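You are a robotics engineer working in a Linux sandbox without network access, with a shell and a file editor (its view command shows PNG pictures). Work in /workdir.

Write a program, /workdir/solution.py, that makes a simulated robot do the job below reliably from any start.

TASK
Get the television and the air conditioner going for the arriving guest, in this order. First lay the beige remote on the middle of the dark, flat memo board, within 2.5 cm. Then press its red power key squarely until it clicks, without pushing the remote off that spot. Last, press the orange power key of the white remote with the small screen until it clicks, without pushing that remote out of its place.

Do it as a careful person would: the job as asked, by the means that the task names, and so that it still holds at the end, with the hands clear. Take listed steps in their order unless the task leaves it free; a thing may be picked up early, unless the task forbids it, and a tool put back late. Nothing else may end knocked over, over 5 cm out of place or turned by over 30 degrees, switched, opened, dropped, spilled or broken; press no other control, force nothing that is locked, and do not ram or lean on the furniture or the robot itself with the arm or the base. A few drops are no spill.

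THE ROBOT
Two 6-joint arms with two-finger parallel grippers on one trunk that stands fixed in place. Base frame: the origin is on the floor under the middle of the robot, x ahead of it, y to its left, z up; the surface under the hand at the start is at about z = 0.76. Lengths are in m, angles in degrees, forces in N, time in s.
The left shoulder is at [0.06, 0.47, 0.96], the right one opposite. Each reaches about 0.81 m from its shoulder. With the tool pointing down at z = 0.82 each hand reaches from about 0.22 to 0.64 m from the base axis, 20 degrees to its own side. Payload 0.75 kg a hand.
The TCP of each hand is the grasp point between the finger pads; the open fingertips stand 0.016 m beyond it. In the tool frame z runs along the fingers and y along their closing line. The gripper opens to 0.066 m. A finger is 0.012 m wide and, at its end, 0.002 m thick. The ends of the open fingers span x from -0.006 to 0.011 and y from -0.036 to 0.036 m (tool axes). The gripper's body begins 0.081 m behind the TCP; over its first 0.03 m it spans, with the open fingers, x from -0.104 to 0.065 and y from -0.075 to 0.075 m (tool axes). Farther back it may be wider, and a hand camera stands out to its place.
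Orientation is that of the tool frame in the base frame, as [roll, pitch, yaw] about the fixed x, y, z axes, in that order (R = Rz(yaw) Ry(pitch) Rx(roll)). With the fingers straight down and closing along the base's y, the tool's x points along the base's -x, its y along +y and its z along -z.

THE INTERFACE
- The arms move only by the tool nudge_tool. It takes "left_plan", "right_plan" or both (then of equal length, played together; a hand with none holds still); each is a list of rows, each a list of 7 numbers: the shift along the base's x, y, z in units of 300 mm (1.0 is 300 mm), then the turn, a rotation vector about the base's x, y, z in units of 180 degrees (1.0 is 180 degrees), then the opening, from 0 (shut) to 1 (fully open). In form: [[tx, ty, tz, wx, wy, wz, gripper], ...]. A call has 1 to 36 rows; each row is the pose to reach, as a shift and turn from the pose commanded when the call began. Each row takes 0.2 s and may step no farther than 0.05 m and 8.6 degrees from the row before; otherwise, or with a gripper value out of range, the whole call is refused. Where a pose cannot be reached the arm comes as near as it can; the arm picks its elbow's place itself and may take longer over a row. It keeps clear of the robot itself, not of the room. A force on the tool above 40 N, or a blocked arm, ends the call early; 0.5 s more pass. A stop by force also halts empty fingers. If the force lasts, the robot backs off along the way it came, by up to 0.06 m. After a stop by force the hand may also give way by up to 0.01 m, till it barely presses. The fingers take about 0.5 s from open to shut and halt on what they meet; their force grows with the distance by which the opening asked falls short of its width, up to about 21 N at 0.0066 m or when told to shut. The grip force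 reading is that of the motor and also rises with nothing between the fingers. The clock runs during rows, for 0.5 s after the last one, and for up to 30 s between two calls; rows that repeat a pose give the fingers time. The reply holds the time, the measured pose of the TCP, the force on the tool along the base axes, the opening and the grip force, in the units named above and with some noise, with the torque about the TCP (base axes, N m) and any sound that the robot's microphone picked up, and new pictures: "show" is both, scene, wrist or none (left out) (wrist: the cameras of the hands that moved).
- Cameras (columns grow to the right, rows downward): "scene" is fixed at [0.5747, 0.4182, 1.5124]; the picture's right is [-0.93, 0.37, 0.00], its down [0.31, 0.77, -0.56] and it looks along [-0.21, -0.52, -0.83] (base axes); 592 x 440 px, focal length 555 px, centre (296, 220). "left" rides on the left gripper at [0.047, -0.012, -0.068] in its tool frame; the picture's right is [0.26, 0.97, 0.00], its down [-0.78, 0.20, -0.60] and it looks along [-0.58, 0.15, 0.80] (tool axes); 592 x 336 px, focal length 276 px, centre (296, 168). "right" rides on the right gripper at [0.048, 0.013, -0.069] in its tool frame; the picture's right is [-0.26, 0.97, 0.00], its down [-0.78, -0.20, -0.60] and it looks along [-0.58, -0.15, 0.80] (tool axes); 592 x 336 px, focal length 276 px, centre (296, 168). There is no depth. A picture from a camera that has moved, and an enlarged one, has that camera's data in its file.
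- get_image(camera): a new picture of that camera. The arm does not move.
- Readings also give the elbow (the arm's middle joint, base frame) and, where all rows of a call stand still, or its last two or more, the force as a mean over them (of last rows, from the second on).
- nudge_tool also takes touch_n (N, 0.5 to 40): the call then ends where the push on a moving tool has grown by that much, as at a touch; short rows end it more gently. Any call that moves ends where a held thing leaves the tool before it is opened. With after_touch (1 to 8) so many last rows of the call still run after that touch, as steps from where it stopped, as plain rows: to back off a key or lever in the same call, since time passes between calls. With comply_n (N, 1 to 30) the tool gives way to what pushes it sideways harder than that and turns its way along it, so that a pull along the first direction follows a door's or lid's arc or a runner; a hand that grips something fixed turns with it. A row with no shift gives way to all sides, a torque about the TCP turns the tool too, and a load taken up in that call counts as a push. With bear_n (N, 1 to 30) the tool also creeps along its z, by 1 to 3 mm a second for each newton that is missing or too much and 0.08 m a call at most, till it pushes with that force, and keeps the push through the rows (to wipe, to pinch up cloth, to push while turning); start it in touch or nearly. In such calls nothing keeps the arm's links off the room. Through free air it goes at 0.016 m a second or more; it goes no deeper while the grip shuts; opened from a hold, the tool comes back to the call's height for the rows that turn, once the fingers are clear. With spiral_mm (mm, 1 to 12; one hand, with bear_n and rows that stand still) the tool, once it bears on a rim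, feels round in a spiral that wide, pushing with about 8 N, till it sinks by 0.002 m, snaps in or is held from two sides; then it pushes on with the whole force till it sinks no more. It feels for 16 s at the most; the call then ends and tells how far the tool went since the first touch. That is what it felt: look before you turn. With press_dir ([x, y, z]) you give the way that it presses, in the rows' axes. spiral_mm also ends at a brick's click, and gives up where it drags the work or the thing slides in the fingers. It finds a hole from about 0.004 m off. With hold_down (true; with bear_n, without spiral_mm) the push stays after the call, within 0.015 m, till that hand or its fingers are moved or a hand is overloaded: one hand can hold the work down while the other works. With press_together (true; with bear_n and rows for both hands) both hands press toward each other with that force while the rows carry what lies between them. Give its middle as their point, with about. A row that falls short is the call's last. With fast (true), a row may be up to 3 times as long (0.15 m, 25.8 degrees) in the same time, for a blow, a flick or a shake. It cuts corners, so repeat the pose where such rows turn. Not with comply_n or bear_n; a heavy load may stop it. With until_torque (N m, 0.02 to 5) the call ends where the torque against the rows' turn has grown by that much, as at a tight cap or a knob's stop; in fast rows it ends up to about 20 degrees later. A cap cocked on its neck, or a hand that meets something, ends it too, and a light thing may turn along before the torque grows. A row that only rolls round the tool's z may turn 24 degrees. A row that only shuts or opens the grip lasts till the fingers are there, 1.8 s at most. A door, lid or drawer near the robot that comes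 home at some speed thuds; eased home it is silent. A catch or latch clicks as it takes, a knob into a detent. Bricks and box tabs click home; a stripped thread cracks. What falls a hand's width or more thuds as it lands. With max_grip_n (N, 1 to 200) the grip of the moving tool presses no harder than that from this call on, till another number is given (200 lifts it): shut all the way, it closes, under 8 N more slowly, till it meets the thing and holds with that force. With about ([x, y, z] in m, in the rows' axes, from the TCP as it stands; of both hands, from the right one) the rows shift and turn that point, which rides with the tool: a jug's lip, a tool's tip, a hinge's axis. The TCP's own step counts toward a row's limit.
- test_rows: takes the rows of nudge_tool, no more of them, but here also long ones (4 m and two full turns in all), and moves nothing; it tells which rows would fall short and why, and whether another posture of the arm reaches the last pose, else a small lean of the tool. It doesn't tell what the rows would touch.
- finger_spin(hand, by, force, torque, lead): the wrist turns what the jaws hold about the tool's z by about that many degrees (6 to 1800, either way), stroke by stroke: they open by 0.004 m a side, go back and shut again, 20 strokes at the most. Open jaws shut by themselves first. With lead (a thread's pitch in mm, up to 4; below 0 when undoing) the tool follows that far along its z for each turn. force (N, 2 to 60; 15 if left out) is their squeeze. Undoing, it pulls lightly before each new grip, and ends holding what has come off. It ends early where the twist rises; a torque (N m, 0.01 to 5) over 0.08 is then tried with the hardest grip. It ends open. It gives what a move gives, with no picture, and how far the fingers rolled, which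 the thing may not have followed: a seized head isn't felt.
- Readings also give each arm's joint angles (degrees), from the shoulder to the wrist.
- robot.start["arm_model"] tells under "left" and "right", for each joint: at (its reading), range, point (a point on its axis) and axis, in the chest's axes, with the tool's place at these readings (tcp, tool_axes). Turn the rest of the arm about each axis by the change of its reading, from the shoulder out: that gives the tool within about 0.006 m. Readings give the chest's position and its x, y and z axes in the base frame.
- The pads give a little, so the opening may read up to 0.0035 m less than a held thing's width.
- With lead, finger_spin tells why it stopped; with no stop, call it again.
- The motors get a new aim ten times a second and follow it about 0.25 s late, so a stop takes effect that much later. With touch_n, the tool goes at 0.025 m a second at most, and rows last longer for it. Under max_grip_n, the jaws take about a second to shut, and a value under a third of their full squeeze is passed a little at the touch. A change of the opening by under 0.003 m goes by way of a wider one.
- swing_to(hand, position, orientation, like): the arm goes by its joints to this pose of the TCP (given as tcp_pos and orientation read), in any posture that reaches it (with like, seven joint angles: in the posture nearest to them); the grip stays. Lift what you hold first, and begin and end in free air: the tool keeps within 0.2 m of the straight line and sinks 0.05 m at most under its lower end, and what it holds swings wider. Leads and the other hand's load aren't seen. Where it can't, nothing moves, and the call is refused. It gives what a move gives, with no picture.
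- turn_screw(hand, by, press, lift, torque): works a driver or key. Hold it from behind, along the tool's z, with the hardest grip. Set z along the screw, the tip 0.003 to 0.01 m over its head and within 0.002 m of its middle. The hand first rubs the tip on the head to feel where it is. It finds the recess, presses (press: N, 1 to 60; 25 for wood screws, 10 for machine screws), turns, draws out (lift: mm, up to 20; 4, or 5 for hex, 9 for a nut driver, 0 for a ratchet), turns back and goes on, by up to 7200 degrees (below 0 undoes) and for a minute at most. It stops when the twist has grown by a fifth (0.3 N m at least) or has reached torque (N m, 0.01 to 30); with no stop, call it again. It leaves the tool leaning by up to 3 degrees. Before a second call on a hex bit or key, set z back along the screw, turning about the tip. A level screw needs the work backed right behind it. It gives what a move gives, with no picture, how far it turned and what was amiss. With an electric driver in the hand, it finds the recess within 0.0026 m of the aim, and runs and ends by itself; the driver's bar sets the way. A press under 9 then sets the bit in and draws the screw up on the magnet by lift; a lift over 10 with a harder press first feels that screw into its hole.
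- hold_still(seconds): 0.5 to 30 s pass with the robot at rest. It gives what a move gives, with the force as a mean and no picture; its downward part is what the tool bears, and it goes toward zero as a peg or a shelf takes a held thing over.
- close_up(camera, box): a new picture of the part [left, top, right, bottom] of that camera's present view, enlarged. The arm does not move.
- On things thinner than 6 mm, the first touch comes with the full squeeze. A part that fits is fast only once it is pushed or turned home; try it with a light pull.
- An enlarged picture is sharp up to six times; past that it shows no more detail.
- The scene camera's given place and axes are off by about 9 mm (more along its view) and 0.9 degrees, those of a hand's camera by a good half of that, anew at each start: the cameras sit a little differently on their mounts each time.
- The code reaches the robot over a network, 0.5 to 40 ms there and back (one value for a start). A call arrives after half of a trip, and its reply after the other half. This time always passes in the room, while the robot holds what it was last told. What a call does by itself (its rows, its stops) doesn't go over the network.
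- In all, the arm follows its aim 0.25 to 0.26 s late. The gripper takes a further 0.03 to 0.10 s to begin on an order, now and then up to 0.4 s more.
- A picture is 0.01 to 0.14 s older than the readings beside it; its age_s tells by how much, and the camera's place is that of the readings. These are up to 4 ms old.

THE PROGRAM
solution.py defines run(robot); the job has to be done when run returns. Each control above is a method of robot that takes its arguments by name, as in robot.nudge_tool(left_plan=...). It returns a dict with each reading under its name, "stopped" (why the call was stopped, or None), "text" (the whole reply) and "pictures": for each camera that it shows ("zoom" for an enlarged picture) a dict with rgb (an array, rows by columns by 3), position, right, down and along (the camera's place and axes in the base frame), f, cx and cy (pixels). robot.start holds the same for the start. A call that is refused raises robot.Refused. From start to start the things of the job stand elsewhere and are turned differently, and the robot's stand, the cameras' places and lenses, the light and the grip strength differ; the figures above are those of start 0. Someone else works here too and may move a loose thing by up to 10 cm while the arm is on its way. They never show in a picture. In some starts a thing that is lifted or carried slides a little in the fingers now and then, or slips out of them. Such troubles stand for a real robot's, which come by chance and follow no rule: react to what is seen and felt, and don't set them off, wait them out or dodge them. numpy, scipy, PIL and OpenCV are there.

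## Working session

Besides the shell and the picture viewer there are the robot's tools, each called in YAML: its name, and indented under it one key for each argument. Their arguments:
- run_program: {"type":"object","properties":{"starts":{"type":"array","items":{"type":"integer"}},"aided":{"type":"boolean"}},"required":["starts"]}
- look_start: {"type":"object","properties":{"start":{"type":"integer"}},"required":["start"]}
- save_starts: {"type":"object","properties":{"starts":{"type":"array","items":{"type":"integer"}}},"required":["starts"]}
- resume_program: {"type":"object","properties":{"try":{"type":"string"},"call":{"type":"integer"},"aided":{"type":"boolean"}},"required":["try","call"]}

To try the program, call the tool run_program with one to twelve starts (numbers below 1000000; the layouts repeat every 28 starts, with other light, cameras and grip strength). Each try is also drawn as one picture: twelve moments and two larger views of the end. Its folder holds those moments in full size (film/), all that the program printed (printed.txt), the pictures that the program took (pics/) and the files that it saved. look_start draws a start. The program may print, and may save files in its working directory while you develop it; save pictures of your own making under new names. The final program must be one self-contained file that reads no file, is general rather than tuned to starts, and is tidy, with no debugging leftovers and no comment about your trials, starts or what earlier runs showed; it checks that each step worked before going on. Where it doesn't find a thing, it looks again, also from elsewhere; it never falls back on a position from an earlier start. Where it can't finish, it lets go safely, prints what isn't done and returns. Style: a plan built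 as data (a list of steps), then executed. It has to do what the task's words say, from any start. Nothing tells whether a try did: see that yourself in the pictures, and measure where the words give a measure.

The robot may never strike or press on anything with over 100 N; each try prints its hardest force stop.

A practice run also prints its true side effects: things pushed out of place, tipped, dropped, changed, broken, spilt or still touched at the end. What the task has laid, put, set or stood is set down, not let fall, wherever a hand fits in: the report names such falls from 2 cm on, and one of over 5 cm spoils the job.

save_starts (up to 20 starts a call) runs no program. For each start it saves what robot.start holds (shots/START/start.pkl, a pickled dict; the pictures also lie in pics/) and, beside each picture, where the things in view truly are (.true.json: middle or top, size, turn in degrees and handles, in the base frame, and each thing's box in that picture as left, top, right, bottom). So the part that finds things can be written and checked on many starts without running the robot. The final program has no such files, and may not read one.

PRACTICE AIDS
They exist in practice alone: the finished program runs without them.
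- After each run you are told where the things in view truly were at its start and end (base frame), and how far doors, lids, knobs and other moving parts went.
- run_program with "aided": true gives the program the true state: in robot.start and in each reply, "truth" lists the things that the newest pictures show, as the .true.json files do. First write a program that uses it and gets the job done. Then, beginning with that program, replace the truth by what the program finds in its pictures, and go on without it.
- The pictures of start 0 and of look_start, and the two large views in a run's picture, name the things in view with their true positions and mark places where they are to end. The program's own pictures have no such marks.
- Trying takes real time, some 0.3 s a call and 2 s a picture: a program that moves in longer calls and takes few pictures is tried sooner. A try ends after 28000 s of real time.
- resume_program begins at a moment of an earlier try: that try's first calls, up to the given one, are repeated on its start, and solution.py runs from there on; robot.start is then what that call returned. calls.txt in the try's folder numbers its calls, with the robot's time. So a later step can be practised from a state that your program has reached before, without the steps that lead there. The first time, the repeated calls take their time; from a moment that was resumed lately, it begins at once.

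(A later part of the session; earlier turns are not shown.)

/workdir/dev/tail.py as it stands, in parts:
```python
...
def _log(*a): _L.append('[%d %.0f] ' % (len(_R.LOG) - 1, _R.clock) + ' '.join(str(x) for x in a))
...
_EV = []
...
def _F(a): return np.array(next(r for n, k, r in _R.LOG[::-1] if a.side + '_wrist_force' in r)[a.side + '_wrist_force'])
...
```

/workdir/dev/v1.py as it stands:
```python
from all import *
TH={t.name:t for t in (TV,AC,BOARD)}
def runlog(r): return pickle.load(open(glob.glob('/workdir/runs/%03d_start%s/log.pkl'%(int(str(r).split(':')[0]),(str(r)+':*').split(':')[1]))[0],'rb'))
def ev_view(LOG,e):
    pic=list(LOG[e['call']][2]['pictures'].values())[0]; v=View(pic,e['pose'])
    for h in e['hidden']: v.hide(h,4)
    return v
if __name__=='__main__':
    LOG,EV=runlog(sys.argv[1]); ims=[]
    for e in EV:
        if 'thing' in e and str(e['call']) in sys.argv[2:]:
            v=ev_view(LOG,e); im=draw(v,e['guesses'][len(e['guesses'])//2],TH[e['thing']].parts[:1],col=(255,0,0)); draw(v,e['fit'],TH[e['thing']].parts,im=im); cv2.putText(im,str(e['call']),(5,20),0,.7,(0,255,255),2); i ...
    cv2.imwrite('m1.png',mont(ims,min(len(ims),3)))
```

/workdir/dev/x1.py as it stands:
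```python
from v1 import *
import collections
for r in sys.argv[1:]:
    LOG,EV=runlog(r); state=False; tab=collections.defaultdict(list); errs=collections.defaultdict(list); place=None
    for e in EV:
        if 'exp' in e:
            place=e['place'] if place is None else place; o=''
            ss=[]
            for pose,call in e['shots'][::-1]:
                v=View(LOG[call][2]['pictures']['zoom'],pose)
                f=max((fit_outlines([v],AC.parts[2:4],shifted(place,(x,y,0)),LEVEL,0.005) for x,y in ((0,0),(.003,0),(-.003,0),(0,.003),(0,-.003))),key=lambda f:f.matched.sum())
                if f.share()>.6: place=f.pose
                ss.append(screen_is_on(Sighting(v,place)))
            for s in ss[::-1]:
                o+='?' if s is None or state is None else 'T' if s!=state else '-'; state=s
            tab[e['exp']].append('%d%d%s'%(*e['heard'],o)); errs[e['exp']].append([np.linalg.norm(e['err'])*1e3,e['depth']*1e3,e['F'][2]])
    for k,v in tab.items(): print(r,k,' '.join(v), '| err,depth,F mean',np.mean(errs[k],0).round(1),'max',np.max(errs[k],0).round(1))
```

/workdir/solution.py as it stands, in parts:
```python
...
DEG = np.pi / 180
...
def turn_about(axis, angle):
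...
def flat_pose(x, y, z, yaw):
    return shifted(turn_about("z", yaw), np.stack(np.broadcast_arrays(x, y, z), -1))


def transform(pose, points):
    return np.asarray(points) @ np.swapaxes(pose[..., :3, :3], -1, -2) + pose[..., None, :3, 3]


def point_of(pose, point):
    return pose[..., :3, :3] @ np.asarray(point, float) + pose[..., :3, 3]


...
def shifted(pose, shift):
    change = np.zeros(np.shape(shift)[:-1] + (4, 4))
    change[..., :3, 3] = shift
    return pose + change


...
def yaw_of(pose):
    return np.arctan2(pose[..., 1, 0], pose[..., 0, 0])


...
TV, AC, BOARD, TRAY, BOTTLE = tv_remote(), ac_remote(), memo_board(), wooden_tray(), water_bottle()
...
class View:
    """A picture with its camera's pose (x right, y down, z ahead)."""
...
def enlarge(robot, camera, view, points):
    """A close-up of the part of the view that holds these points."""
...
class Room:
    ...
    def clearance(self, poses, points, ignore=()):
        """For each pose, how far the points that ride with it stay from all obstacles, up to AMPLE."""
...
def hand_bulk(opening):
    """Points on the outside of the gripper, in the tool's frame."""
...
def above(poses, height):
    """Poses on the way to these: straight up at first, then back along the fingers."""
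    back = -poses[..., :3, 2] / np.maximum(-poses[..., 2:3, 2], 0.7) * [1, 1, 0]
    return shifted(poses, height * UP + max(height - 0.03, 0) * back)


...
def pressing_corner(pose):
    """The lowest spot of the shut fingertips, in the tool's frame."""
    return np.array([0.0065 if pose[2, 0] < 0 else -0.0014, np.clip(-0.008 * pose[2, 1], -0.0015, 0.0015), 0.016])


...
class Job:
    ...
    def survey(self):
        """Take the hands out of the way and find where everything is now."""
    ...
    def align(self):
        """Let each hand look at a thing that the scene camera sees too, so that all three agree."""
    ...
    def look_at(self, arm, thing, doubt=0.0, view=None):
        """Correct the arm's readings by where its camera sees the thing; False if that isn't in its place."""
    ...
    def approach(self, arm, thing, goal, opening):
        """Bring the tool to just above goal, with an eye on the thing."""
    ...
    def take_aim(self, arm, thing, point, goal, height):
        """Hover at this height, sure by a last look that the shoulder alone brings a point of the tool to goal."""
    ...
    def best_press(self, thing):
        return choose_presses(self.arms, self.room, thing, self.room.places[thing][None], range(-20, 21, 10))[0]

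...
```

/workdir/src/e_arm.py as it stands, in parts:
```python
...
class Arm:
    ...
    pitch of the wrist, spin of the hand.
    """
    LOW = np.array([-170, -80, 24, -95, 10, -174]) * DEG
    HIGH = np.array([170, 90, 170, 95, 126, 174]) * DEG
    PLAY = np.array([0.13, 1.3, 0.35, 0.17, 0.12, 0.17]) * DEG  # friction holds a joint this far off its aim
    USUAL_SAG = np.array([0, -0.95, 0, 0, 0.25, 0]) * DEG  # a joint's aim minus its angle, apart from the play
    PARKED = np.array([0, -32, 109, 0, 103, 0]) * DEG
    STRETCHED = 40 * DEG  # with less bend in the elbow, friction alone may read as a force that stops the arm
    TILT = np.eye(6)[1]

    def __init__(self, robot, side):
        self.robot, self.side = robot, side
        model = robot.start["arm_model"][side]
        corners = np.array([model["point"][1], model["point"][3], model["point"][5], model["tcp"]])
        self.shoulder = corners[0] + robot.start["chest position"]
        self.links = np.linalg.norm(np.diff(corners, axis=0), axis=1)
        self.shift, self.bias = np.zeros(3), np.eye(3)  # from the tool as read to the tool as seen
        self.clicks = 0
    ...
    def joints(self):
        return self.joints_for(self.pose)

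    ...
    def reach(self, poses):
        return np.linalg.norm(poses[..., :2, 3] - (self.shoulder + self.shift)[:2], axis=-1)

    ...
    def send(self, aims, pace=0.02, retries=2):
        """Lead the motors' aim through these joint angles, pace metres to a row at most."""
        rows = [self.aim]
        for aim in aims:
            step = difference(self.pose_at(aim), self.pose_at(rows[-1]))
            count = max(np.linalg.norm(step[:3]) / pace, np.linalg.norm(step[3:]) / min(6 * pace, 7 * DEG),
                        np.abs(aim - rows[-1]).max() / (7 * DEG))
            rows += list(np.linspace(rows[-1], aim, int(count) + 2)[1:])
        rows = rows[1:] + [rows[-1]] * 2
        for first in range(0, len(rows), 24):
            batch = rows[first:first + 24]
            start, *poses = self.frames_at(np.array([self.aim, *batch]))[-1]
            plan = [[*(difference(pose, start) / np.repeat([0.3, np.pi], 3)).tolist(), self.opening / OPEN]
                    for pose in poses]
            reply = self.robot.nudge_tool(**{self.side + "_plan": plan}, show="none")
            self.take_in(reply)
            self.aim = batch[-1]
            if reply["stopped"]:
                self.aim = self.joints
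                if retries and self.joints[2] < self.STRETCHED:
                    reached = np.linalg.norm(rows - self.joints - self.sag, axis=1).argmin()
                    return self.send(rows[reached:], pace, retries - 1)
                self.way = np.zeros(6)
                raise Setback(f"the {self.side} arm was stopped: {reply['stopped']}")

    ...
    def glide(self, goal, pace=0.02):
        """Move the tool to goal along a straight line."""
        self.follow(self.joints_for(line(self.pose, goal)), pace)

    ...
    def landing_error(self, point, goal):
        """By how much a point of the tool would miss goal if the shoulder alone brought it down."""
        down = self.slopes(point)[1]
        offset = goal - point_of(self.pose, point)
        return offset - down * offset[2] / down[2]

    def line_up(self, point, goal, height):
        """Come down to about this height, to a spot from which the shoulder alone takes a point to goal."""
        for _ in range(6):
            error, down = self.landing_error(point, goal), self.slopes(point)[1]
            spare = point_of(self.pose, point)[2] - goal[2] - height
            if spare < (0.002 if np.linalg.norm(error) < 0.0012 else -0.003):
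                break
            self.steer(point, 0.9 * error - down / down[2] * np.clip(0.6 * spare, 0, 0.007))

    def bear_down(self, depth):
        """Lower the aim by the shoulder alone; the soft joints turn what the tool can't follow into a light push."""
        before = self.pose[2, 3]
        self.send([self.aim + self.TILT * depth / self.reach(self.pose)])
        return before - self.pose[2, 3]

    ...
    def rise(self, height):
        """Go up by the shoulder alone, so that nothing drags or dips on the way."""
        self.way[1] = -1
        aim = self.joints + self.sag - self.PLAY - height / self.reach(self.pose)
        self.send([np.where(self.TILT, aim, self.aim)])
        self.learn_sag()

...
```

```bash
cd /workdir && cat src/f_plan.py
```

```text
# ---------------------------------------------------------------- the room and the hand's bulk

@dataclass
class Block:
    """An upright obstacle with rounded corners; bottom and top are heights above the desk."""
    name: str
    pose: np.ndarray
    length: float
    width: float
    top: float
    bottom: float = -1.0
    radius: float = 0.0

    def distance(self, points):
        local = (points[..., :2] - self.pose[:2, 3]) @ self.pose[:2, :2]
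        beyond = np.abs(local) - (self.length / 2 - self.radius, self.width / 2 - self.radius)
        x, y, z = beyond[..., 0], beyond[..., 1], points[..., 2] - DESK_Z
        return corner_distance(corner_distance(x, y) - self.radius, np.maximum(z - self.top, self.bottom - z))


@dataclass
class Clutter(Block):
    """Low things of any shape, given as a map of level distances from them."""
    gaps: np.ndarray = None

    def distance(self, points):
        local = (points[..., :2] - self.pose[:2, 3]) @ self.pose[:2, :2] + (self.length / 2, self.width / 2)
        cells = np.clip(np.round(local / MAP_CELL).astype(int), 0, np.subtract(self.gaps.shape, 1))
        return corner_distance(self.gaps[cells[..., 0], cells[..., 1]], points[..., 2] - DESK_Z - self.top)


def corner_distance(a, b):
    return np.hypot(np.maximum(a, 0), np.maximum(b, 0)) + np.minimum(np.maximum(a, b), 0)


@dataclass
class Room:
    """What the last survey showed. Blocks are somewhat larger than the things that they stand for."""
    places: dict = field(default_factory=dict)
    blocks: list = field(default_factory=list)
    failures: list = field(default_factory=list)  # tool poses that have led to a setback

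    def add_thing(self, thing, pose):
        self.places[thing] = pose
        length, width, height = thing.size
        self.blocks.append(Block(thing.name, pose, length + 0.004, width + 0.004, pose[2, 3] - DESK_Z + height))

    def add_tray(self, pose):
        self.blocks.append(Block("tray", pose, 0.42, 0.28, 0.01))
        for sign in (1, -1):
            self.blocks.append(Block("tray", pose @ make_pose((0, sign * 0.135, 0)), 0.423, 0.02, 0.05))
            self.blocks += [Block("tray", pose @ make_pose((sign * 0.2015, 0, 0)), 0.02, width, top)
                            for width, top in ((0.29, 0.05), (0.235, 0.056), (0.185, 0.062))]

    def add_wall(self, pose, fittings):
        self.blocks.append(Block("wall", pose @ make_pose((-0.04, 0, 0)), 0.1, 2.0, WALL_HEIGHT + 0.008))
        for start, end in fittings:
            middle = pose @ make_pose((0, (start + end) / 2, 0))
            self.blocks += [Block("wall", middle, 0.04, end - start + 0.01, WALL_HEIGHT + 0.008, 0.03),
                            Block("wall", middle, 0.09, max(end - start - 0.025, 0.03), 0.112, 0.042)]

    def add_bottle(self, pose):
        self.blocks += [Block("bottle", pose, 2 * radius, 2 * radius, top, radius=radius)
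                        for radius, top in ((0.038, 0.15), (0.026, 0.188))]

    def add_clutter(self, wall, gaps):
        length, width = np.multiply(gaps.shape, MAP_CELL)
        self.blocks.append(Clutter("clutter", wall @ make_pose((length / 2, 0, 0)), length, width, 0.035, gaps=gaps))

    def without(self, name):
        return Room(self.places, [block for block in self.blocks if block.name != name], self.failures)

    def clearance(self, poses, points, ignore=()):
        """For each pose, how far the points that ride with it stay from all obstacles, up to AMPLE."""
        points = transform(poses, points)
        x, y, z = np.moveaxis(points, -1, 0).astype(np.float32, order="C")
        distance = np.full(x.shape, AMPLE)
        for block in self.blocks:
            if block.name not in ignore:
                reach = np.abs(block.pose[:2, :2]) @ (block.length / 2, block.width / 2) + AMPLE
                near = ((z < DESK_Z + block.top + AMPLE) & (np.abs(x - block.pose[0, 3]) < reach[0])
                        & (np.abs(y - block.pose[1, 3]) < reach[1]))
                distance[near] = np.minimum(distance[near], block.distance(points[near]))
        return distance.min(-1)


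def hand_bulk(opening):
    """Points on the outside of the gripper, in the tool's frame."""
    rise = np.arange(0, 0.087, 0.007)
    rear = np.interp(rise, (0, 0.04, 0.06), (-0.003, -0.018, -0.026))
    front = np.interp(rise, (0, 0.025, 0.06), (0.008, 0.013, 0.029))
    outer = opening / 2 + np.minimum(0.002 + 0.43 * rise, 0.026)
    points = [(x, y, h) for xs in (rear, front) for x, y, h in zip(xs, outer, rise)]
    points += [(x, opening / 2, h) for xs in (rear, front) for x, h in zip(xs[:9:2], rise[:9:2])]  # pads
    points += [(x, y, 0.087) for x in (-0.023, 0.023) for y in (0.05, 0.076)]  # rail
    points += [(x, 0.076, 0.12) for x in (-0.023, 0.023)]
    points += [(x, 0.02, h) for x, h in ((0.045, 0.082), (0.065, 0.082), (0.065, 0.11))]  # camera
    points += [(x, 0.029, h) for x, h in ((-0.065, 0.1), (-0.104, 0.1), (-0.104, 0.135))]  # housing
    points += [(x, 0.045, h) for x in (-0.04, 0.04) for h in (0.15, 0.19, 0.24)]  # wrist
    return np.array([(x, side * y, 0.016 - h) for x, y, h in points for side in (1, -1)])


def forearm_bulk():
    """Points on the underside of the forearm, in its frame at the wrist."""
    return np.array([(0.03, y, z) for y in (-0.03, 0, 0.03) for z in np.linspace(-0.3, 0, 11)])


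def footprint(thing):
    length, width, _ = thing.size
    return np.array([(x, y, 0) for x in np.linspace(-length / 2, length / 2, 9) for y in (-width / 2, width / 2)])


# ---------------------------------------------------------------- choosing grasps, places and ways

def above(poses, height):
    """Poses on the way to these: straight up at first, then back along the fingers."""
    back = -poses[..., :3, 2] / np.maximum(-poses[..., 2:3, 2], 0.7) * [1, 1, 0]
    return shifted(poses, height * UP + max(height - 0.03, 0) * back)


def tightness(clearance):
    return np.where(clearance > 0, 900 * np.maximum(0.012 - clearance, 0), np.inf)


def cost_of_reaching(arm, room, poses, opening, ignore):
    """Infinite where the arm can't come down to a pose; higher where it passes close to something."""
    cost = np.full(poses.shape[:-2], np.inf)
    usable = arm.leeway(poses) > 11 * DEG
    poses = poses[usable]
    if len(poses):
        joints = arm.joints_for(poses)
        clearance = room.clearance(arm.frames_at(joints)[2], forearm_bulk())
        for height in (0, 0.03, STANDOFF):
            raised = above(poses, height)
            near = room.clearance(raised, hand_bulk(opening), ignore)
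            clearance = np.minimum(clearance, np.where(arm.leeway(raised) > 5 * DEG, near, -1))
        cost[usable] = tightness(clearance) + 0.25 * np.maximum(45 - joints[:, 2] / DEG, 0)
        for failure in room.failures:
            is_alike = np.linalg.norm(poses[:, :3, :3] - failure[:3, :3], axis=(1, 2)) < 0.4
            cost[usable] += 5 * (is_alike & (gap_between(poses, failure) < 0.02))
    return cost


def pressing_corner(pose):
    """The lowest spot of the shut fingertips, in the tool's frame."""
    return np.array([0.0065 if pose[2, 0] < 0 else -0.0014, np.clip(-0.008 * pose[2, 1], -0.0015, 0.0015), 0.016])


def pointing_options(rolls):
    """Tool poses with the lowest spot of the shut fingertips at the origin, and their lean and roll in degrees."""
    lean, roll, yaw = grid([-25, -17, -10, *range(10, 45, 4)], rolls, range(0, 360, 15))
    turns = turn_about("z", yaw * DEG) @ turn_about("x", roll * DEG) @ turn_about("y", np.pi - lean * DEG)
    return shifted(turns, [-point_of(turn, pressing_corner(turn)) for turn in turns]), lean, roll


def choose_presses(arms, room, thing, places, rolls=(0,)):
    """For each place of the thing: the cost, arm and tool pose of the most upright press on its key."""
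    options, lean, roll = pointing_options(rolls)
    poses = shifted(options, point_of(places, thing.key)[:, None])
    slant = np.hypot(lean, roll)
    awkward = 0.3 * slant + 2 * np.maximum(slant - 18, 0) + 6 * (lean < 0) + 0.3 * np.abs(roll)
    costs = np.array([cost_of_reaching(arm, room, poses, 0, (thing.name, BOARD.name, "clutter")) + awkward
                      + 1.5 * np.abs(arm.joints_for(poses)[..., 5]) for arm in arms])
    choices = []
    for number in range(len(places)):
        side, turn = np.unravel_index(costs[:, number].argmin(), costs[:, number].shape)
        choices.append((costs[side, number, turn], arms[side], poses[number, turn]))
    return choices


def grasp_options():
    """Tool poses in the beige remote's frame that straddle it, and how awkward each one is."""
    along, lean, roll, flip = grid(np.linspace(-0.04, 0.04, 9), range(-20, 36, 5), (-12, -6, 0, 6, 12), (0, 180))
    turns = turn_about("z", flip * DEG) @ turn_about("x", roll * DEG) @ turn_about("y", np.pi - lean * DEG)
    tips = transform(turns, [(x, y, 0.016) for x in (-0.0024, 0.0075) for y in (-STRADDLE / 2, STRADDLE / 2)])
    floor = 0.004 - 0.00017 * np.abs(roll)
    shift = np.c_[along - tips[..., 0].mean(1), -tips[..., 1].mean(1), floor - tips[..., 2].min(1)]
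    return shifted(turns, shift), 4000 * along ** 2 + 0.005 * lean ** 2 + 0.7 * np.abs(roll) + 3 * (lean < 0)


def touched_at(place):
    """The names of the things that are no obstacles to the fingers when the beige remote lies here."""
    return (TV.name, BOARD.name) if place[2, 3] > DESK_Z else (TV.name,)


def grasp_costs(arm, room, places, grasps):
    return cost_of_reaching(arm, room, places[:, None] @ grasps, STRADDLE, touched_at(places[0]))


def widest_opening(room, place, tool):
    """How far the fingers may open around the beige remote at this place."""
    poses = np.array([tool, above(tool, 0.03)])
    return max([STRADDLE] + [opening for opening in (0.05, 0.055, 0.06)
                             if room.clearance(poses, hand_bulk(opening), touched_at(place)).min() > 0.008])


def resting_places(room):
    """Free spots on the desk where the beige remote can be put down to take it anew."""
    x, y, yaw = grid(np.arange(0.36, 0.62, 0.02), np.arange(-0.3, 0.3, 0.02), range(0, 360, 20))
    places = flat_pose(x, y, DESK_Z, yaw * DEG)
    clearance = room.clearance(places, footprint(TV), [TV.name])
    return places[clearance > 0.008], 0.5 * tightness(clearance[clearance > 0.008] - 0.006)


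def final_places(arms, room):
    """Poses of the beige remote on the middle of the board, and how hard its key is to press in each."""
    board = room.places[BOARD]
    turned = flat_pose(0, 0, BOARD.size[2], np.arange(0, 360, 10) * DEG)
    overhang = np.abs(point_of(turned, TV.key)[:, 1]) - BOARD.size[1] / 2
    places = board @ turned
    cost = np.array([cost for cost, _, _ in choose_presses(arms, room, TV, places)])
    cost += tightness(room.clearance(places, footprint(TV), (TV.name, BOARD.name)))
    return places, cost + 60 * (overhang + 0.045) + 1200 * np.maximum(overhang + 0.005, 0)


def carrying_way(arm, room, grasp, start, goal):
    """The cost and joint angles of the best low way for the held beige remote."""
    share = np.linspace(0, 1, 25)
    bow = np.sin(np.pi * share)[:, None]
    short_turn = wrapped(yaw_of(goal) - yaw_of(start))
    ways, costs = [], []
    for turn, (begin, end), lift, aside in product(
            (short_turn, short_turn - 2 * np.pi * np.sign(short_turn)), ((0, 1), (0, 0.6), (0.4, 1)),
            (0, 0.022, 0.05), product((-0.04, 0, 0.04), repeat=2)):
        position = np.linspace(start[:3, 3], goal[:3, 3], len(share)) + bow * [*aside, 0]
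        yaw = yaw_of(start) + turn * np.clip((share - begin) / (end - begin), 0, 1)
        ways.append(flat_pose(position[:, 0], position[:, 1], DESK_Z + CARRY_HEIGHT + lift, yaw))
        costs.append(50 * np.hypot(*aside) + 9000 * lift ** 2 + 200 * lift + (end - begin < 1) + 2 * abs(turn))
    ways, costs = np.array(ways), np.array(costs)
    joints = arm.joints_for(ways @ grasp)
    usable = (arm.leeway(ways @ grasp).min(1) > 6 * DEG) & (np.abs(np.diff(joints, axis=1)).max((1, 2)) < 1)
    if not usable.any():
        return np.inf, None
    ways, ignore = ways[usable], (TV.name, BOARD.name)
    clearance = np.minimum(room.clearance(ways @ grasp, hand_bulk(TV.size[1]), ignore),
                           room.clearance(ways, footprint(TV), ignore) - 0.005 * bow[:, 0])
    passes_over = room.clearance(ways, footprint(TV) - CARRY_HEIGHT * UP, ignore) < 0
    costs = costs[usable] + (2 * tightness(clearance) + 40 * passes_over).mean(1)
    return costs.min(), ways[costs.argmin()]


@dataclass
class Carry:
    cost: float
    arm: Arm
    grasp: np.ndarray
    goal: np.ndarray
    is_last: bool
    way: np.ndarray = None


def choose_carry(arms, room):
    """The next move of the beige remote: onto the board, or first to a spot from which that goes better."""
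    start = room.places[TV]
    grasps, awkward = grasp_options()
    finals, final_cost = final_places(arms, room)
    rests, rest_cost = resting_places(room)
    onward = np.full(len(rests), np.inf)
    carries, picks = [], {}
    for arm in arms:
        picks[arm] = awkward + grasp_costs(arm, room, start[None], grasps)[0]
        laying = final_cost[:, None] + grasp_costs(arm, room, finals, grasps)
        carries += [Carry(cost, arm, grasps[number], finals[place], True)
                    for cost, place, number in cheapest(laying + picks[arm], 25)]
        numbers = np.argsort(laying.min(0) + awkward)[:40]
        if len(rests):
            costs = grasp_costs(arm, room, rests, grasps[numbers]) + (laying.min(0) + awkward)[numbers]
            onward = np.minimum(onward, costs.min(1))
    useful = np.isfinite(onward)
    for arm in arms if useful.any() else ():
        numbers = np.argsort(picks[arm])[:60]
        costs = grasp_costs(arm, room, rests[useful], grasps[numbers]) + picks[arm][numbers]
        costs += (REGRASP_COST + onward + rest_cost + 20 * gap_between(rests, start))[useful, None]
        carries += [Carry(cost, arm, grasps[numbers[number]], rests[useful][place], False)
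                    for cost, place, number in cheapest(costs, 25)]
    best = Carry(np.inf, None, None, None, False)
    for carry in sorted(carries, key=lambda carry: carry.cost):
        if carry.cost < best.cost - 3:
            cost, carry.way = carrying_way(carry.arm, room, carry.grasp, start, carry.goal)
            carry.cost += cost
            best = min(best, carry, key=lambda carry: carry.cost)
    return best if best.arm else None


def cheapest(costs, count):
    """The rows with the lowest finite costs, each as (cost, row, its best column)."""
    lowest = costs.min(1)
    return [(lowest[row], row, costs[row].argmin()) for row in np.argsort(lowest)[:count] if np.isfinite(lowest[row])]


def choose_push(arms, room):
    """The cost, arm, tool pose and stroke of a push that makes room beside the beige remote.

    The back of one open finger pushes, while the other one stands beyond what the remote lies against.
    """
    start = room.places[TV]
    grasps, awkward = grasp_options()
    lean, roll, flip = grid(range(-20, 41, 5), (0, 4, 8), (0, 180))
    pushes = [(np.inf, None, None, None)]
    for side, along, length in product((1, -1), np.linspace(-0.06, 0.06, 13), (0.015, 0.02, 0.025)):
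        slide = side * length / (1 + (along / 0.04) ** 2)
        pushed = (start @ flat_pose(0, slide, 0, slide * along / 0.04 ** 2))[None]
        after = min((grasp_costs(arm, room, pushed, grasps) + awkward).min() for arm in arms)
        after += tightness(room.clearance(pushed, footprint(TV), touched_at(start))[0] + 0.005)
        turns = turn_about("x", -side * roll * DEG) @ turn_about("z", flip * DEG) @ turn_about("y", np.pi - lean * DEG)
        tips = point_of(turns, FINGER_END) + side * np.sign(turns[:, 1, 1:2]) * turns[:, :3, 1] * OPEN / 2
        poses = start @ shifted(turns, (along, -side * (TV.size[1] / 2 + 0.0055), 0.009) - tips)
        stroke = side * length * start[:3, 1]
        for arm in arms:
            costs = after + 0.1 * np.abs(lean) + 0.3 * roll + sum(
                cost_of_reaching(arm, room, ends, OPEN, touched_at(start)) for ends in (poses, shifted(poses, stroke)))
            pushes.append((costs.min(), arm, poses[costs.argmin()], stroke))
    return min(pushes, key=lambda push: push[0])
```

```bash
cd /workdir && python3 - <<'E'
import re
p='src/e_arm.py'; s=open(p).read()
s=s.replace('''        """Come down to about this height, to a spot from which the shoulder alone takes a point to goal."""
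        for _ in range(6):
''','''        """Come down to about this height, to a spot from which the shoulder alone takes a point to goal."""
        self.way[2] = self.BRACE
        for _ in range(6):
''')
s=s.replace('''        self.way[1] = -1
        aim = self.joints + self.sag - self.PLAY - height / self.reach(self.pose)
        self.send([np.where(self.TILT, aim, self.aim)])
''','''        self.way[1:3] = -1, -self.BRACE
        aim = self.joints + self.sag + self.way * self.PLAY - self.TILT * height / self.reach(self.pose)
        self.send([np.r_[self.aim[0], aim[1:3], self.aim[3:]]])
''')
s=s.replace('''    TILT = np.eye(6)[1]
''','''    BRACE = 0.7  # share of its play by which the resting elbow leans the way that the shoulder works
    TILT = np.eye(6)[1]
''')
s=s.replace('''            if reply["stopped"]:
                self.aim = self.joints
                if retries and self.joints[2] < self.STRETCHED:''','''            if reply["stopped"]:
                self.aim = self.joints
                if retries and self.joints[2] < self.STRETCHED and "force" in reply["stopped"]:''')
open(p,'w').write(s)
E
cat > dev/tail_press.py <<'E'

def _run(robot):
    job = Job(robot); job.survey(); job.align()
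    thing = AC
    for _k in range(_ROUNDS):
        job.survey()
        cost, arm, tool = job.best_press(thing)
        corner, key = pressing_corner(tool), point_of(job.room.places[thing], thing.key)
        job.approach(arm, thing, tool, 0)
        scene = View(robot.start['pictures']['scene'], job.scene_pose)
        _shot = lambda: (enlarge(robot, 'scene', scene, transform(job.room.places[AC], AC.parts[0].points)).pose, len(robot.LOG) - 1)
        _EV.append(dict(call=0, reset=job.room.places[AC]))
        for strat in _STRATS * _N:
            try:
                job.take_aim(arm, thing, corner, key, 0.01)
                n0 = len(robot.LOG); c0 = arm.clicks; h = point_of(arm.pose, corner)[2] - key[2]
                if strat[0] == 'two':
                    while h > 0.005:
                        arm.bear_down(0.0025); h = point_of(arm.pose, corner)[2] - key[2]
                try: arm.send([arm.aim + arm.TILT * (h + strat[2]) / arm.reach(arm.pose)], strat[1], 0)
                except Setback: pass
                err = arm.landing_error(corner, key); depth = point_of(arm.pose, corner)[2] - key[2]; F = _F(arm)
                n1 = len(robot.LOG)
                arm.rise(0.025)
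                arm.glide(above(tool, 0.028))
                s2 = _shot()
                heard = [sum(str(r.get('heard')).count('click') for n, k, r in part) for part in (robot.LOG[n0:n1], robot.LOG[n1:])]
                _EV.append(dict(call=len(robot.LOG) - 1, exp=strat, heard=heard, shots=(s2,), place=job.room.places[AC], err=err, depth=depth, F=F))
                _log('EXP', strat, heard, 'h %.1f' % (h * 1e3), 'err', err[:2] * 1e3, 'depth %.1f' % (depth * 1e3), F)
            except Setback as e:
                _log('EXP aim failed', e); arm.rise(0.02); arm.glide(above(tool, 0.028)); job.look_at(arm, thing, 0.012)
    job.survey()
_ROUNDS = 2
_N = 7
_STRATS = [('ramp', 0.011, 0.013), ('ramp', 0.035, 0.013), ('two', 0.046, 0.013)]
E
sed -i "s/        if 'exp' in e:/        if 'reset' in e: place=e['reset']\n        if 'exp' in e:/; s/e\['F'\]\[2\]\]/np.linalg.norm(e['F'])]/" dev/x1.py
cat src/*.py dev/tail.py dev/tail_press.py > solution.py; python3 -c "import solution"; rm -rf __pycache__
```

```text
(no output)
```

run_program:
  starts: [28,31]
  aided: true

```text
start 28: the program ran to its end; ended at 575 s after 470 calls; force stops 3, the hardest at 40 N; side effects: none; picture: runs/017_start28/film.png
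truly, at the start (base frame, m): TV remote middle [0.542, -0.139, 0.768], turned 90.0 degrees; memo board middle [0.561, 0.012, 0.764], turned -174.0 degrees; air conditioner power key middle [0.513, 0.213, 0.778], slid to -0.0 (shut 0.0, open 0.002); air conditioner remote middle [0.483, 0.204, 0.769], turned 89.0 degrees; lid middle [0.35, 0.22, 0.931], turned 70.0 degrees; lid middle [0.345, 0.29, 0.931], turned 85.0 degrees; water bottle middle [0.35, 0.22, 0.847], turned 70.0 degrees; lid middle [0.35, 0.36, 0.931], turned 100.0 degrees; water bottle middle [0.345, 0.29, 0.847], turned 85.0 degrees; night light middle [0.315, 0.06, 0.835], turned 90.0 degrees; water bottle middle [0.35, 0.36, 0.847], turned 100.0 degrees; cooler key middle [0.475, 0.195, 0.778], slid to -0.0 (shut 0.0, open 0.002); warmer key middle [0.475, 0.214, 0.778], slid to -0.0 (shut 0.0, open 0.002); lid middle [0.345, 0.43, 0.931], turned 115.0 degrees; fan speed key middle [0.494, 0.194, 0.778], slid to -0.0 (shut 0.0, open 0.002); swing key middle [0.494, 0.213, 0.778], slid to -0.0 (shut 0.0, open 0.002)
truly, at the end (base frame, m): TV remote middle [0.542, -0.139, 0.768], turned 90.0 degrees; memo board middle [0.561, 0.012, 0.764], turned -174.0 degrees; TV power key middle [0.605, -0.15, 0.776], slid to -0.0 (shut 0.0, open 0.002); air conditioner power key middle [0.521, 0.205, 0.778], slid to -0.0 (shut 0.0, open 0.002); air conditioner remote middle [0.49, 0.196, 0.769], turned 88.0 degrees; lid middle [0.345, 0.43, 0.931], turned 115.0 degrees; lid middle [0.35, 0.36, 0.931], turned 100.0 degrees; lid middle [0.355, 0.54, 0.867], turned 90.0 degrees; lid middle [0.345, 0.29, 0.931], turned 85.0 degrees; water bottle middle [0.345, 0.43, 0.847], turned 115.0 degrees; water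 bottle middle [0.35, 0.36, 0.847], turned 100.0 degrees; tea tin middle [0.355, 0.54, 0.816], turned 90.0 degrees; lid middle [0.35, 0.22, 0.931], turned 70.0 degrees; water bottle middle [0.345, 0.29, 0.847], turned 85.0 degrees; water bottle middle [0.35, 0.22, 0.847], turned 70.0 degrees; mug middle [0.42, 0.67, 0.807], turned 60.0 degrees
truly, parts that move: air conditioner power key slides from 0 (shut) to 2 (open) mm: -0 at the start, -0 to 1.5 on the way, -0 at the end; cooler key slides from 0 (shut) to 2 (open) mm: -0 at the start, -0 to -0 on the way, -0 at the end; warmer key slides from 0 (shut) to 2 (open) mm: -0 at the start, -0 to -0 on the way, -0 at the end; fan speed key slides from 0 (shut) to 2 (open) mm: -0 at the start, -0 to -0 on the way, -0 at the end; swing key slides from 0 (shut) to 2 (open) mm: -0 at the start, -0 to -0 on the way, -0 at the end; TV power key slides from 0 (shut) to 2 (open) mm: -0 at the start, -0 to -0 on the way, -0 at the end; TV remote key 1 slides from 0 (shut) to 2 (open) mm: -0 at the start, -0 to -0 on the way, -0 at the end; volume down key slides from 0 (shut) to 2 (open) mm: -0 at the start, -0 to -0 on the way, -0 at the end

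start 31: the program ran to its end; ended at 559 s after 470 calls; force stops 2, the hardest at 40 N; side effects: none; picture: runs/017_start31/film.png
truly, at the start (base frame, m): TV remote middle [0.442, -0.185, 0.768], turned 90.0 degrees; memo board middle [0.424, -0.035, 0.764], turned 179.0 degrees; TV power key middle [0.505, -0.196, 0.776], slid to -0.0 (shut 0.0, open 0.002); air conditioner power key middle [0.543, 0.091, 0.778], slid to -0.0 (shut 0.0, open 0.002); air conditioner remote middle [0.573, 0.081, 0.769], turned -125.0 degrees; lid middle [0.35, 0.17, 0.931], turned 70.0 degrees; lid middle [0.345, 0.24, 0.931], turned 85.0 degrees; water bottle middle [0.35, 0.17, 0.847], turned 70.0 degrees; night light middle [0.315, 0.01, 0.835], turned 90.0 degrees; lid middle [0.35, 0.31, 0.931], turned 100.0 degrees; water bottle middle [0.345, 0.24, 0.847], turned 85.0 degrees; TV remote key 9 middle [0.423, -0.197, 0.776], slid to -0.0 (shut 0.0, open 0.002); TV remote key 6 middle [0.44, -0.197, 0.776], slid to -0.0 (shut 0.0, open 0.002); TV remote key 3 middle [0.457, -0.197, 0.776], slid to -0.0 (shut 0.0, open 0.002); TV remote key 8 middle [0.423, -0.185, 0.776], slid to -0.0 (shut 0.0, open 0.002); TV remote key 5 middle [0.44, -0.185, 0.776], slid to -0.0 (shut 0.0, open 0.002)
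truly, at the end (base frame, m): TV remote middle [0.442, -0.185, 0.768], turned 90.0 degrees; memo board middle [0.424, -0.035, 0.764], turned 179.0 degrees; air conditioner power key middle [0.563, 0.079, 0.778], slid to -0.0 (shut 0.0, open 0.002); air conditioner remote middle [0.593, 0.069, 0.769], turned -126.0 degrees; lid middle [0.35, 0.31, 0.931], turned 100.0 degrees; lid middle [0.345, 0.24, 0.931], turned 85.0 degrees; water bottle middle [0.345, 0.38, 0.847], turned 115.0 degrees; water bottle middle [0.35, 0.31, 0.847], turned 100.0 degrees; lid middle [0.35, 0.17, 0.931], turned 70.0 degrees; water bottle middle [0.345, 0.24, 0.847], turned 85.0 degrees; wooden tray middle [0.46, -0.465, 0.791], turned 90.0 degrees; water bottle middle [0.35, 0.17, 0.847], turned 70.0 degrees
truly, parts that move: TV power key slides from 0 (shut) to 2 (open) mm: -0 at the start, -0 to -0 on the way, -0 at the end; air conditioner power key slides from 0 (shut) to 2 (open) mm: -0 at the start, -0 to 1.5 on the way, -0 at the end; TV remote key 9 slides from 0 (shut) to 2 (open) mm: -0 at the start, -0 to -0 on the way, -0 at the end; TV remote key 6 slides from 0 (shut) to 2 (open) mm: -0 at the start, -0 to -0 on the way, -0 at the end; TV remote key 3 slides from 0 (shut) to 2 (open) mm: -0 at the start, -0 to -0 on the way, -0 at the end; TV remote key 8 slides from 0 (shut) to 2 (open) mm: -0 at the start, -0 to -0 on the way, -0 at the end; TV remote key 5 slides from 0 (shut) to 2 (open) mm: -0 at the start, -0 to -0 on the way, -0 at the end; display light key slides from 0 (shut) to 2 (open) mm: -0 at the start, -0 to -0 on the way, -0 at the end
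```

```bash
cd /workdir/dev && python3 x1.py 17:28 17:31; grep -h "stopped\|failed" ../runs/017_start*/log.txt | cut -c1-130 | head -20
```

```text
17:28 ('ramp', 0.011, 0.013) 10T 10T 10T 10T 10T 10T 10T 10T 10T 10T 10T 10T 10T 10T | err,depth,F mean [ 1.1 -1.2 14.9] max [ 2.5 -1.1 19.2]
17:28 ('ramp', 0.035, 0.013) 10T 40- 10T 10T 10T 10T 10T 10T 10T 10T 10T 10T 10- 10T | err,depth,F mean [ 1.1 -1.2 14.7] max [ 2.  -0.5 19.5]
17:28 ('two', 0.046, 0.013) 10T 10T 10T 10T 10T 10T 10T 10T 10T 10T 10T 20T 10T 10T | err,depth,F mean [ 1.6 -1.2 14.7] max [ 2.8 -0.9 26.1]
17:31 ('ramp', 0.011, 0.013) 10T 10T 10T 20- 10T 10T 10T 10T 10T 10T 10T 10T 10T 10T | err,depth,F mean [ 1.4 -0.5 16.9] max [ 2.3 -0.  26.9]
17:31 ('ramp', 0.035, 0.013) 10T 10T 10T 10T 10T 44- 10T 10T 10T 10T 10T 10T 10T 10T | err,depth,F mean [ 0.7 -0.4 15.7] max [ 1.4 -0.  26.1]
17:31 ('two', 0.046, 0.013) 20T 10T 10T 20- 11- 10T 10T 10T 10T 10T 10- 10T 10T 10T | err,depth,F mean [ 1.7 -0.5 16.8] max [ 2.7 -0.2 23.1]
[73 122]    HEARD/STOP click, click, click, click stopped in row 3 (left hand): the force on the tool passed its limit at 40 N (th
[86 135]    HEARD/STOP click stopped in row 3 (left hand): the force on the tool passed its limit at 40 N (the readings are from a
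[371 458]    HEARD/STOP click stopped in row 3 (left hand): the force on the tool passed its limit at 40 N (the readings are from 
[189 238]    HEARD/STOP click, click, click, click stopped in row 3 (left hand): the force on the tool passed its limit at 40 N (t
[322 392]    HEARD/STOP click stopped in row 3 (left hand): the force on the tool passed its limit at 40 N (the readings are from 
```

```bash
cd /workdir && cat > dev/tail_press.py <<'E'

def _run(robot):
    job = Job(robot); job.survey(); job.align()
    thing = AC
    for strat in _STRATS:
        job.survey()
        cost, arm, tool = job.best_press(thing)
        key = point_of(job.room.places[thing], thing.key)
        tool = flat_pose(0, 0, 0, yaw_of(tool @ turn_about('y', np.pi))) @ turn_about('y', np.pi - strat[0] * DEG)
        corner = pressing_corner(tool) if strat[0] else np.array([0.0025, 0, 0.016])
        tool = shifted(tool, key - point_of(tool, corner))
        job.approach(arm, thing, tool, strat[1])
        scene = View(robot.start['pictures']['scene'], job.scene_pose)
        _shot = lambda: (enlarge(robot, 'scene', scene, transform(job.room.places[AC], AC.parts[0].points)).pose, len(robot.LOG) - 1)
        _EV.append(dict(call=0, reset=job.room.places[AC]))
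        for _i in range(_N):
            try:
                job.take_aim(arm, thing, corner, key, 0.01)
                n0 = len(robot.LOG); c0 = arm.clicks; h = point_of(arm.pose, corner)[2] - key[2]
                try: arm.send([arm.aim + arm.TILT * (h + 0.011) / arm.reach(arm.pose)], 0.002, 0)
                except Setback: pass
                err = arm.landing_error(corner, key); depth = point_of(arm.pose, corner)[2] - key[2]; F = _F(arm)
                n1 = len(robot.LOG)
                arm.rise(0.025)
                arm.glide(above(tool, 0.028))
                s2 = _shot()
                heard = [sum(str(r.get('heard')).count('click') for n, k, r in part) for part in (robot.LOG[n0:n1], robot.LOG[n1:])]
                _EV.append(dict(call=len(robot.LOG) - 1, exp=strat, heard=heard, shots=(s2,), place=job.room.places[AC], err=err, depth=depth, F=F))
                _log('EXP', strat, heard, 'h %.1f' % (h * 1e3), 'err', err[:2] * 1e3, 'depth %.1f' % (depth * 1e3), F)
            except Setback as e:
                _log('EXP aim failed', e); arm.rise(0.02); arm.glide(above(tool, 0.028)); job.look_at(arm, thing, 0.012)
    job.survey()
_N = 14
_STRATS = [(10, 0), (10, 0.0012), (0, 0), (22, 0)]
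E
cat src/*.py dev/tail.py dev/tail_press.py > solution.py; python3 -c "import solution"; rm -rf __pycache__
```

```text
(no output)
```

run_program:
  starts: [28]
  aided: true

```text
start 28: the program ran to its end; ended at 796 s after 516 calls; force stops 0; side effects: none; picture: runs/018_start28/film.png
truly, at the start (base frame, m): TV remote middle [0.542, -0.139, 0.768], turned 90.0 degrees; memo board middle [0.561, 0.012, 0.764], turned -174.0 degrees; air conditioner power key middle [0.513, 0.213, 0.778], slid to -0.0 (shut 0.0, open 0.002); air conditioner remote middle [0.483, 0.204, 0.769], turned 89.0 degrees; lid middle [0.35, 0.22, 0.931], turned 70.0 degrees; lid middle [0.345, 0.29, 0.931], turned 85.0 degrees; water bottle middle [0.35, 0.22, 0.847], turned 70.0 degrees; lid middle [0.35, 0.36, 0.931], turned 100.0 degrees; water bottle middle [0.345, 0.29, 0.847], turned 85.0 degrees; night light middle [0.315, 0.06, 0.835], turned 90.0 degrees; water bottle middle [0.35, 0.36, 0.847], turned 100.0 degrees; cooler key middle [0.475, 0.195, 0.778], slid to -0.0 (shut 0.0, open 0.002); warmer key middle [0.475, 0.214, 0.778], slid to -0.0 (shut 0.0, open 0.002); lid middle [0.345, 0.43, 0.931], turned 115.0 degrees; fan speed key middle [0.494, 0.194, 0.778], slid to -0.0 (shut 0.0, open 0.002); swing key middle [0.494, 0.213, 0.778], slid to -0.0 (shut 0.0, open 0.002)
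truly, at the end (base frame, m): TV remote middle [0.542, -0.139, 0.768], turned 90.0 degrees; memo board middle [0.561, 0.012, 0.764], turned -174.0 degrees; TV power key middle [0.605, -0.15, 0.776], slid to -0.0 (shut 0.0, open 0.002); air conditioner power key middle [0.52, 0.206, 0.778], slid to -0.0 (shut 0.0, open 0.002); air conditioner remote middle [0.489, 0.198, 0.769], turned 87.0 degrees; lid middle [0.345, 0.43, 0.931], turned 115.0 degrees; lid middle [0.35, 0.36, 0.931], turned 100.0 degrees; lid middle [0.355, 0.54, 0.867], turned 90.0 degrees; lid middle [0.345, 0.29, 0.931], turned 85.0 degrees; water bottle middle [0.345, 0.43, 0.847], turned 115.0 degrees; water bottle middle [0.35, 0.36, 0.847], turned 100.0 degrees; tea tin middle [0.355, 0.54, 0.816], turned 90.0 degrees; lid middle [0.35, 0.22, 0.931], turned 70.0 degrees; water bottle middle [0.345, 0.29, 0.847], turned 85.0 degrees; water bottle middle [0.35, 0.22, 0.847], turned 70.0 degrees; mug middle [0.42, 0.67, 0.807], turned 60.0 degrees
truly, parts that move: air conditioner power key slides from 0 (shut) to 2 (open) mm: -0 at the start, -0 to 1.5 on the way, -0 at the end; cooler key slides from 0 (shut) to 2 (open) mm: -0 at the start, -0 to -0 on the way, -0 at the end; warmer key slides from 0 (shut) to 2 (open) mm: -0 at the start, -0 to -0 on the way, -0 at the end; fan speed key slides from 0 (shut) to 2 (open) mm: -0 at the start, -0 to -0 on the way, -0 at the end; swing key slides from 0 (shut) to 2 (open) mm: -0 at the start, -0 to -0 on the way, -0 at the end; TV power key slides from 0 (shut) to 2 (open) mm: -0 at the start, -0 to -0 on the way, -0 at the end; TV remote key 1 slides from 0 (shut) to 2 (open) mm: -0 at the start, -0 to -0 on the way, -0 at the end; volume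 down key slides from 0 (shut) to 2 (open) mm: -0 at the start, -0 to -0 on the way, -0 at the end
```

```bash
cd /workdir/dev && python3 x1.py 18:28; grep -h "stopped\|failed\|approached" ../runs/018_start*/log.txt | cut -c1-130 | head -20; cat ../src/b_models.py
```

```text
18:28 (10, 0) 20- 10T 10T 10T 10T 10T 10T 10T 20T 10T 10T 10T 10T 10T | err,depth,F mean [ 1.4 -1.2 16. ] max [ 2.5 -0.8 21.8]
18:28 (10, 0.0012) 10- 20- 10- 20- 10- 10T 10T 20- 10- 10T 10T 10- 20- 10T | err,depth,F mean [ 1.5 -1.1 14.9] max [ 2.8 -0.8 22.9]
18:28 (0, 0) 10- 11- 21- 10- 22T 20T 10T 11- 10T 11- 20T 10T 20- 10- | err,depth,F mean [ 1.3 -1.2 18.5] max [ 2.5 -0.7 24.2]
18:28 (22, 0) 10T 10T 20- 10T 20T 10T 20- 10T 10T 20T 10T 10- 20- 10T | err,depth,F mean [ 1.7 -0.6 16. ] max [ 2.7 -0.3 20.1]
[29 72]  approached left white remote slant 10 joints [-28.1  48.   70.8  -3.4  51.6   3. ]
[156 258]  approached left white remote slant 10 joints [-28.5  48.2  69.7  -3.   52.5   1.8]
[275 439]  approached left white remote slant 0 joints [-28.5  56.5  54.3  -2.3  71.2   1.3]
[397 620]  approached left white remote slant 22 joints [-28.6  42.7  83.5  -3.4  32.9   2. ]

# ---------------------------------------------------------------- what the things look like

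# Directions in RGB along which the inside of an outline differs from its outside.
PALE = [(0, 1, 0), (0.7, 0, -0.7)]
DARK = [(-0.5, -0.8, -0.3)]
WARM = [(0.2, -0.7, -0.7)]
SLATE = [(-0.8, 0.2, 0.55)]
TAN = [(0, 1, 0)]
WHITE = [(0.3, 0.3, 0.3)]
BLACK = [(-1, 0, 0)]

SCREEN = (0.0491, 0)  # the middle of the white remote's screen


@dataclass
class Part:
    """A convex solid, and the colour steps (inside minus outside) that may mark its outline."""
    points: np.ndarray
    steps: list
    cut_z: float = -1.0  # below this the solid is only a cut through something larger


@dataclass(eq=False)
class Thing:
    """Origin: the middle of its underside; x runs along its length."""
    name: str
    size: tuple
    parts: list
    key: tuple = None  # the middle of the power key's top
    telling: int = 150  # so many points of its outlines must be in view to recognise it


def rounded_ring(length, width, radius, z, middle=(0, 0)):
    angle = np.concatenate([np.linspace(k, k + 1, 5) for k in range(4)]) * np.pi / 2
    sx, sy = np.repeat([1, -1, -1, 1], 5), np.repeat([1, 1, -1, -1], 5)
    return np.c_[middle[0] + sx * (length / 2 - radius) + radius * np.cos(angle),
                 middle[1] + sy * (width / 2 - radius) + radius * np.sin(angle), np.full(20, z)]


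def slab(size, radius, bevel, steps):
    length, width, height = size
    levels = [(0, 1), (0.3, 0.3), (1, 0)]
    rings = [rounded_ring(length - 2 * inset * bevel, width - 2 * inset * bevel, radius - inset * bevel, z)
             for depth, inset in levels for z in (depth * bevel, height - depth * bevel)]
    return Part(np.vstack(rings), steps)


def button(middle, length, width, radius, foot, top, steps):
    return Part(np.vstack([rounded_ring(length, width, radius, z, middle) for z in (foot, top)]), steps)


def tv_remote():
    size, foot, top = (0.148, 0.0398, 0.0165), 0.0165, 0.0177
    parts = [slab(size, 0.006, 0.003, PALE),
             button((0.063, -0.0108), 0.0081, 0.0092, 0.003, foot, top, WARM),
             button((0.063, 0.0108), 0.0061, 0.0092, 0.003, foot, top, DARK)]
    parts += [button((x, y), 0.0096, 0.0091, 0.003, foot, top, DARK)
              for x in (0.048, 0.0355) for y in (-0.0115, 0, 0.0115)]
    return Thing("beige remote", size, parts, key=(0.063, -0.0108, top))


def ac_remote():
    size, foot, top = (0.1578, 0.0446, 0.0185), 0.0185, 0.0197
    parts = [slab(size, 0.0083, 0.0022, PALE),
             button((-0.030, -0.0095), 0.0092, 0.0126, 0.0032, foot, top, WARM),
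             button(SCREEN, 0.0395, 0.0337, 0.0001, foot, foot + 0.0002, DARK),
             button(SCREEN, 0.0347, 0.0298, 0.0001, foot, foot + 0.0004, DARK)]
    parts += [button((x, y), 0.0094, 0.0127, 0.0032, foot, top, DARK)
              for x in (-0.051, -0.030, -0.011, 0.008) for y in (-0.0095, 0.0095) if x != -0.030 or y > 0]
    return Thing("white remote", size, parts, key=(-0.030, -0.0095, top))


def memo_board():
    size = (0.172, 0.110, 0.008)
    return Thing("memo board", size, [slab(size, 0.007, 0.0015, SLATE)], telling=60)


def wooden_tray():
    corners = [(end * x, side * y, z) for end in (1, -1) for side in (1, -1)
               for x, y, z in ((0.208, 0.138, 0), (0.21, 0.14, 0.044), (0.21, 0.065, 0.062))]
    return Thing("tray", (0.42, 0.28, 0.044), [Part(np.array(corners), TAN)])


def water_bottle():
    parts = [button((0, 0), 0.03, 0.03, 0.015, 0.163, 0.178, WHITE),
             button((0, 0), 0.058, 0.058, 0.029, 0, 0.15, [])]
    return Thing("bottle", (0.058, 0.058, 0.178), parts)


TV, AC, BOARD, TRAY, BOTTLE = tv_remote(), ac_remote(), memo_board(), wooden_tray(), water_bottle()


def finger(width, side, sections):
    """Corners of one finger in the tool's frame, from sections (z, x range, y range off its inner face)."""
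    return np.array([[x, side * (width / 2 + y), z] for z, xs, ys in sections for x in xs for y in ys])


FINGER_END = (0.0025, 0, 0.016)  # midway between the fingertips, in the tool's frame
FINGERTIP = [(0.016, (-0.0024, 0.0075), (0, 0.0021)), (-0.009, (-0.0115, 0.0127), (0.0022, 0.0125))]
WHOLE_FINGER = [(0.016, (-0.003, 0.008), (0, 0.0025)), (-0.024, (-0.018, 0.018), (0.003, 0.02)),
                (-0.044, (-0.026, 0.029), (0.004, 0.026))]


def fingertips(width):
    return [Part(finger(width, side, FINGERTIP), BLACK, cut_z=-0.0085) for side in (1, -1)]
```

```bash
cd /workdir && python3 - <<'E'
p='dev/tail_press.py'; s=open(p).read()
a=s.index("        tool = flat_pose"); b=s.index("        scene = View")
s=s[:a]+'''        opts = [flat_pose(0, 0, 0, yaw_of(tool @ turn_about('y', np.pi))) @ turn_about('x', sg * strat[1] * DEG) @ turn_about('y', np.pi - strat[0] * DEG) for sg in (1, -1)]
        _pc = lambda t: pressing_corner(t) if strat[0] else np.array([0.0025, pressing_corner(t)[1], 0.016])
        opts = np.array([shifted(t, key - point_of(t, _pc(t))) for t in opts])
        tool = opts[job.room.clearance(opts, hand_bulk(0), (AC.name, BOARD.name, 'clutter')).argmax()]; corner = _pc(tool)
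        job.approach(arm, thing, tool, 0)
'''+s[b:]
s=s[:s.index('_N = 14')]+'_N = 7\n_STRATS = [(10, 0), (10, 10), (10, 20), (0, 15), (20, 15), (5, 5)]\n'
open(p,'w').write(s)
E
cat src/*.py dev/tail.py dev/tail_press.py > solution.py; python3 -c "import solution"; rm -rf __pycache__
```

```text
(no output)
```

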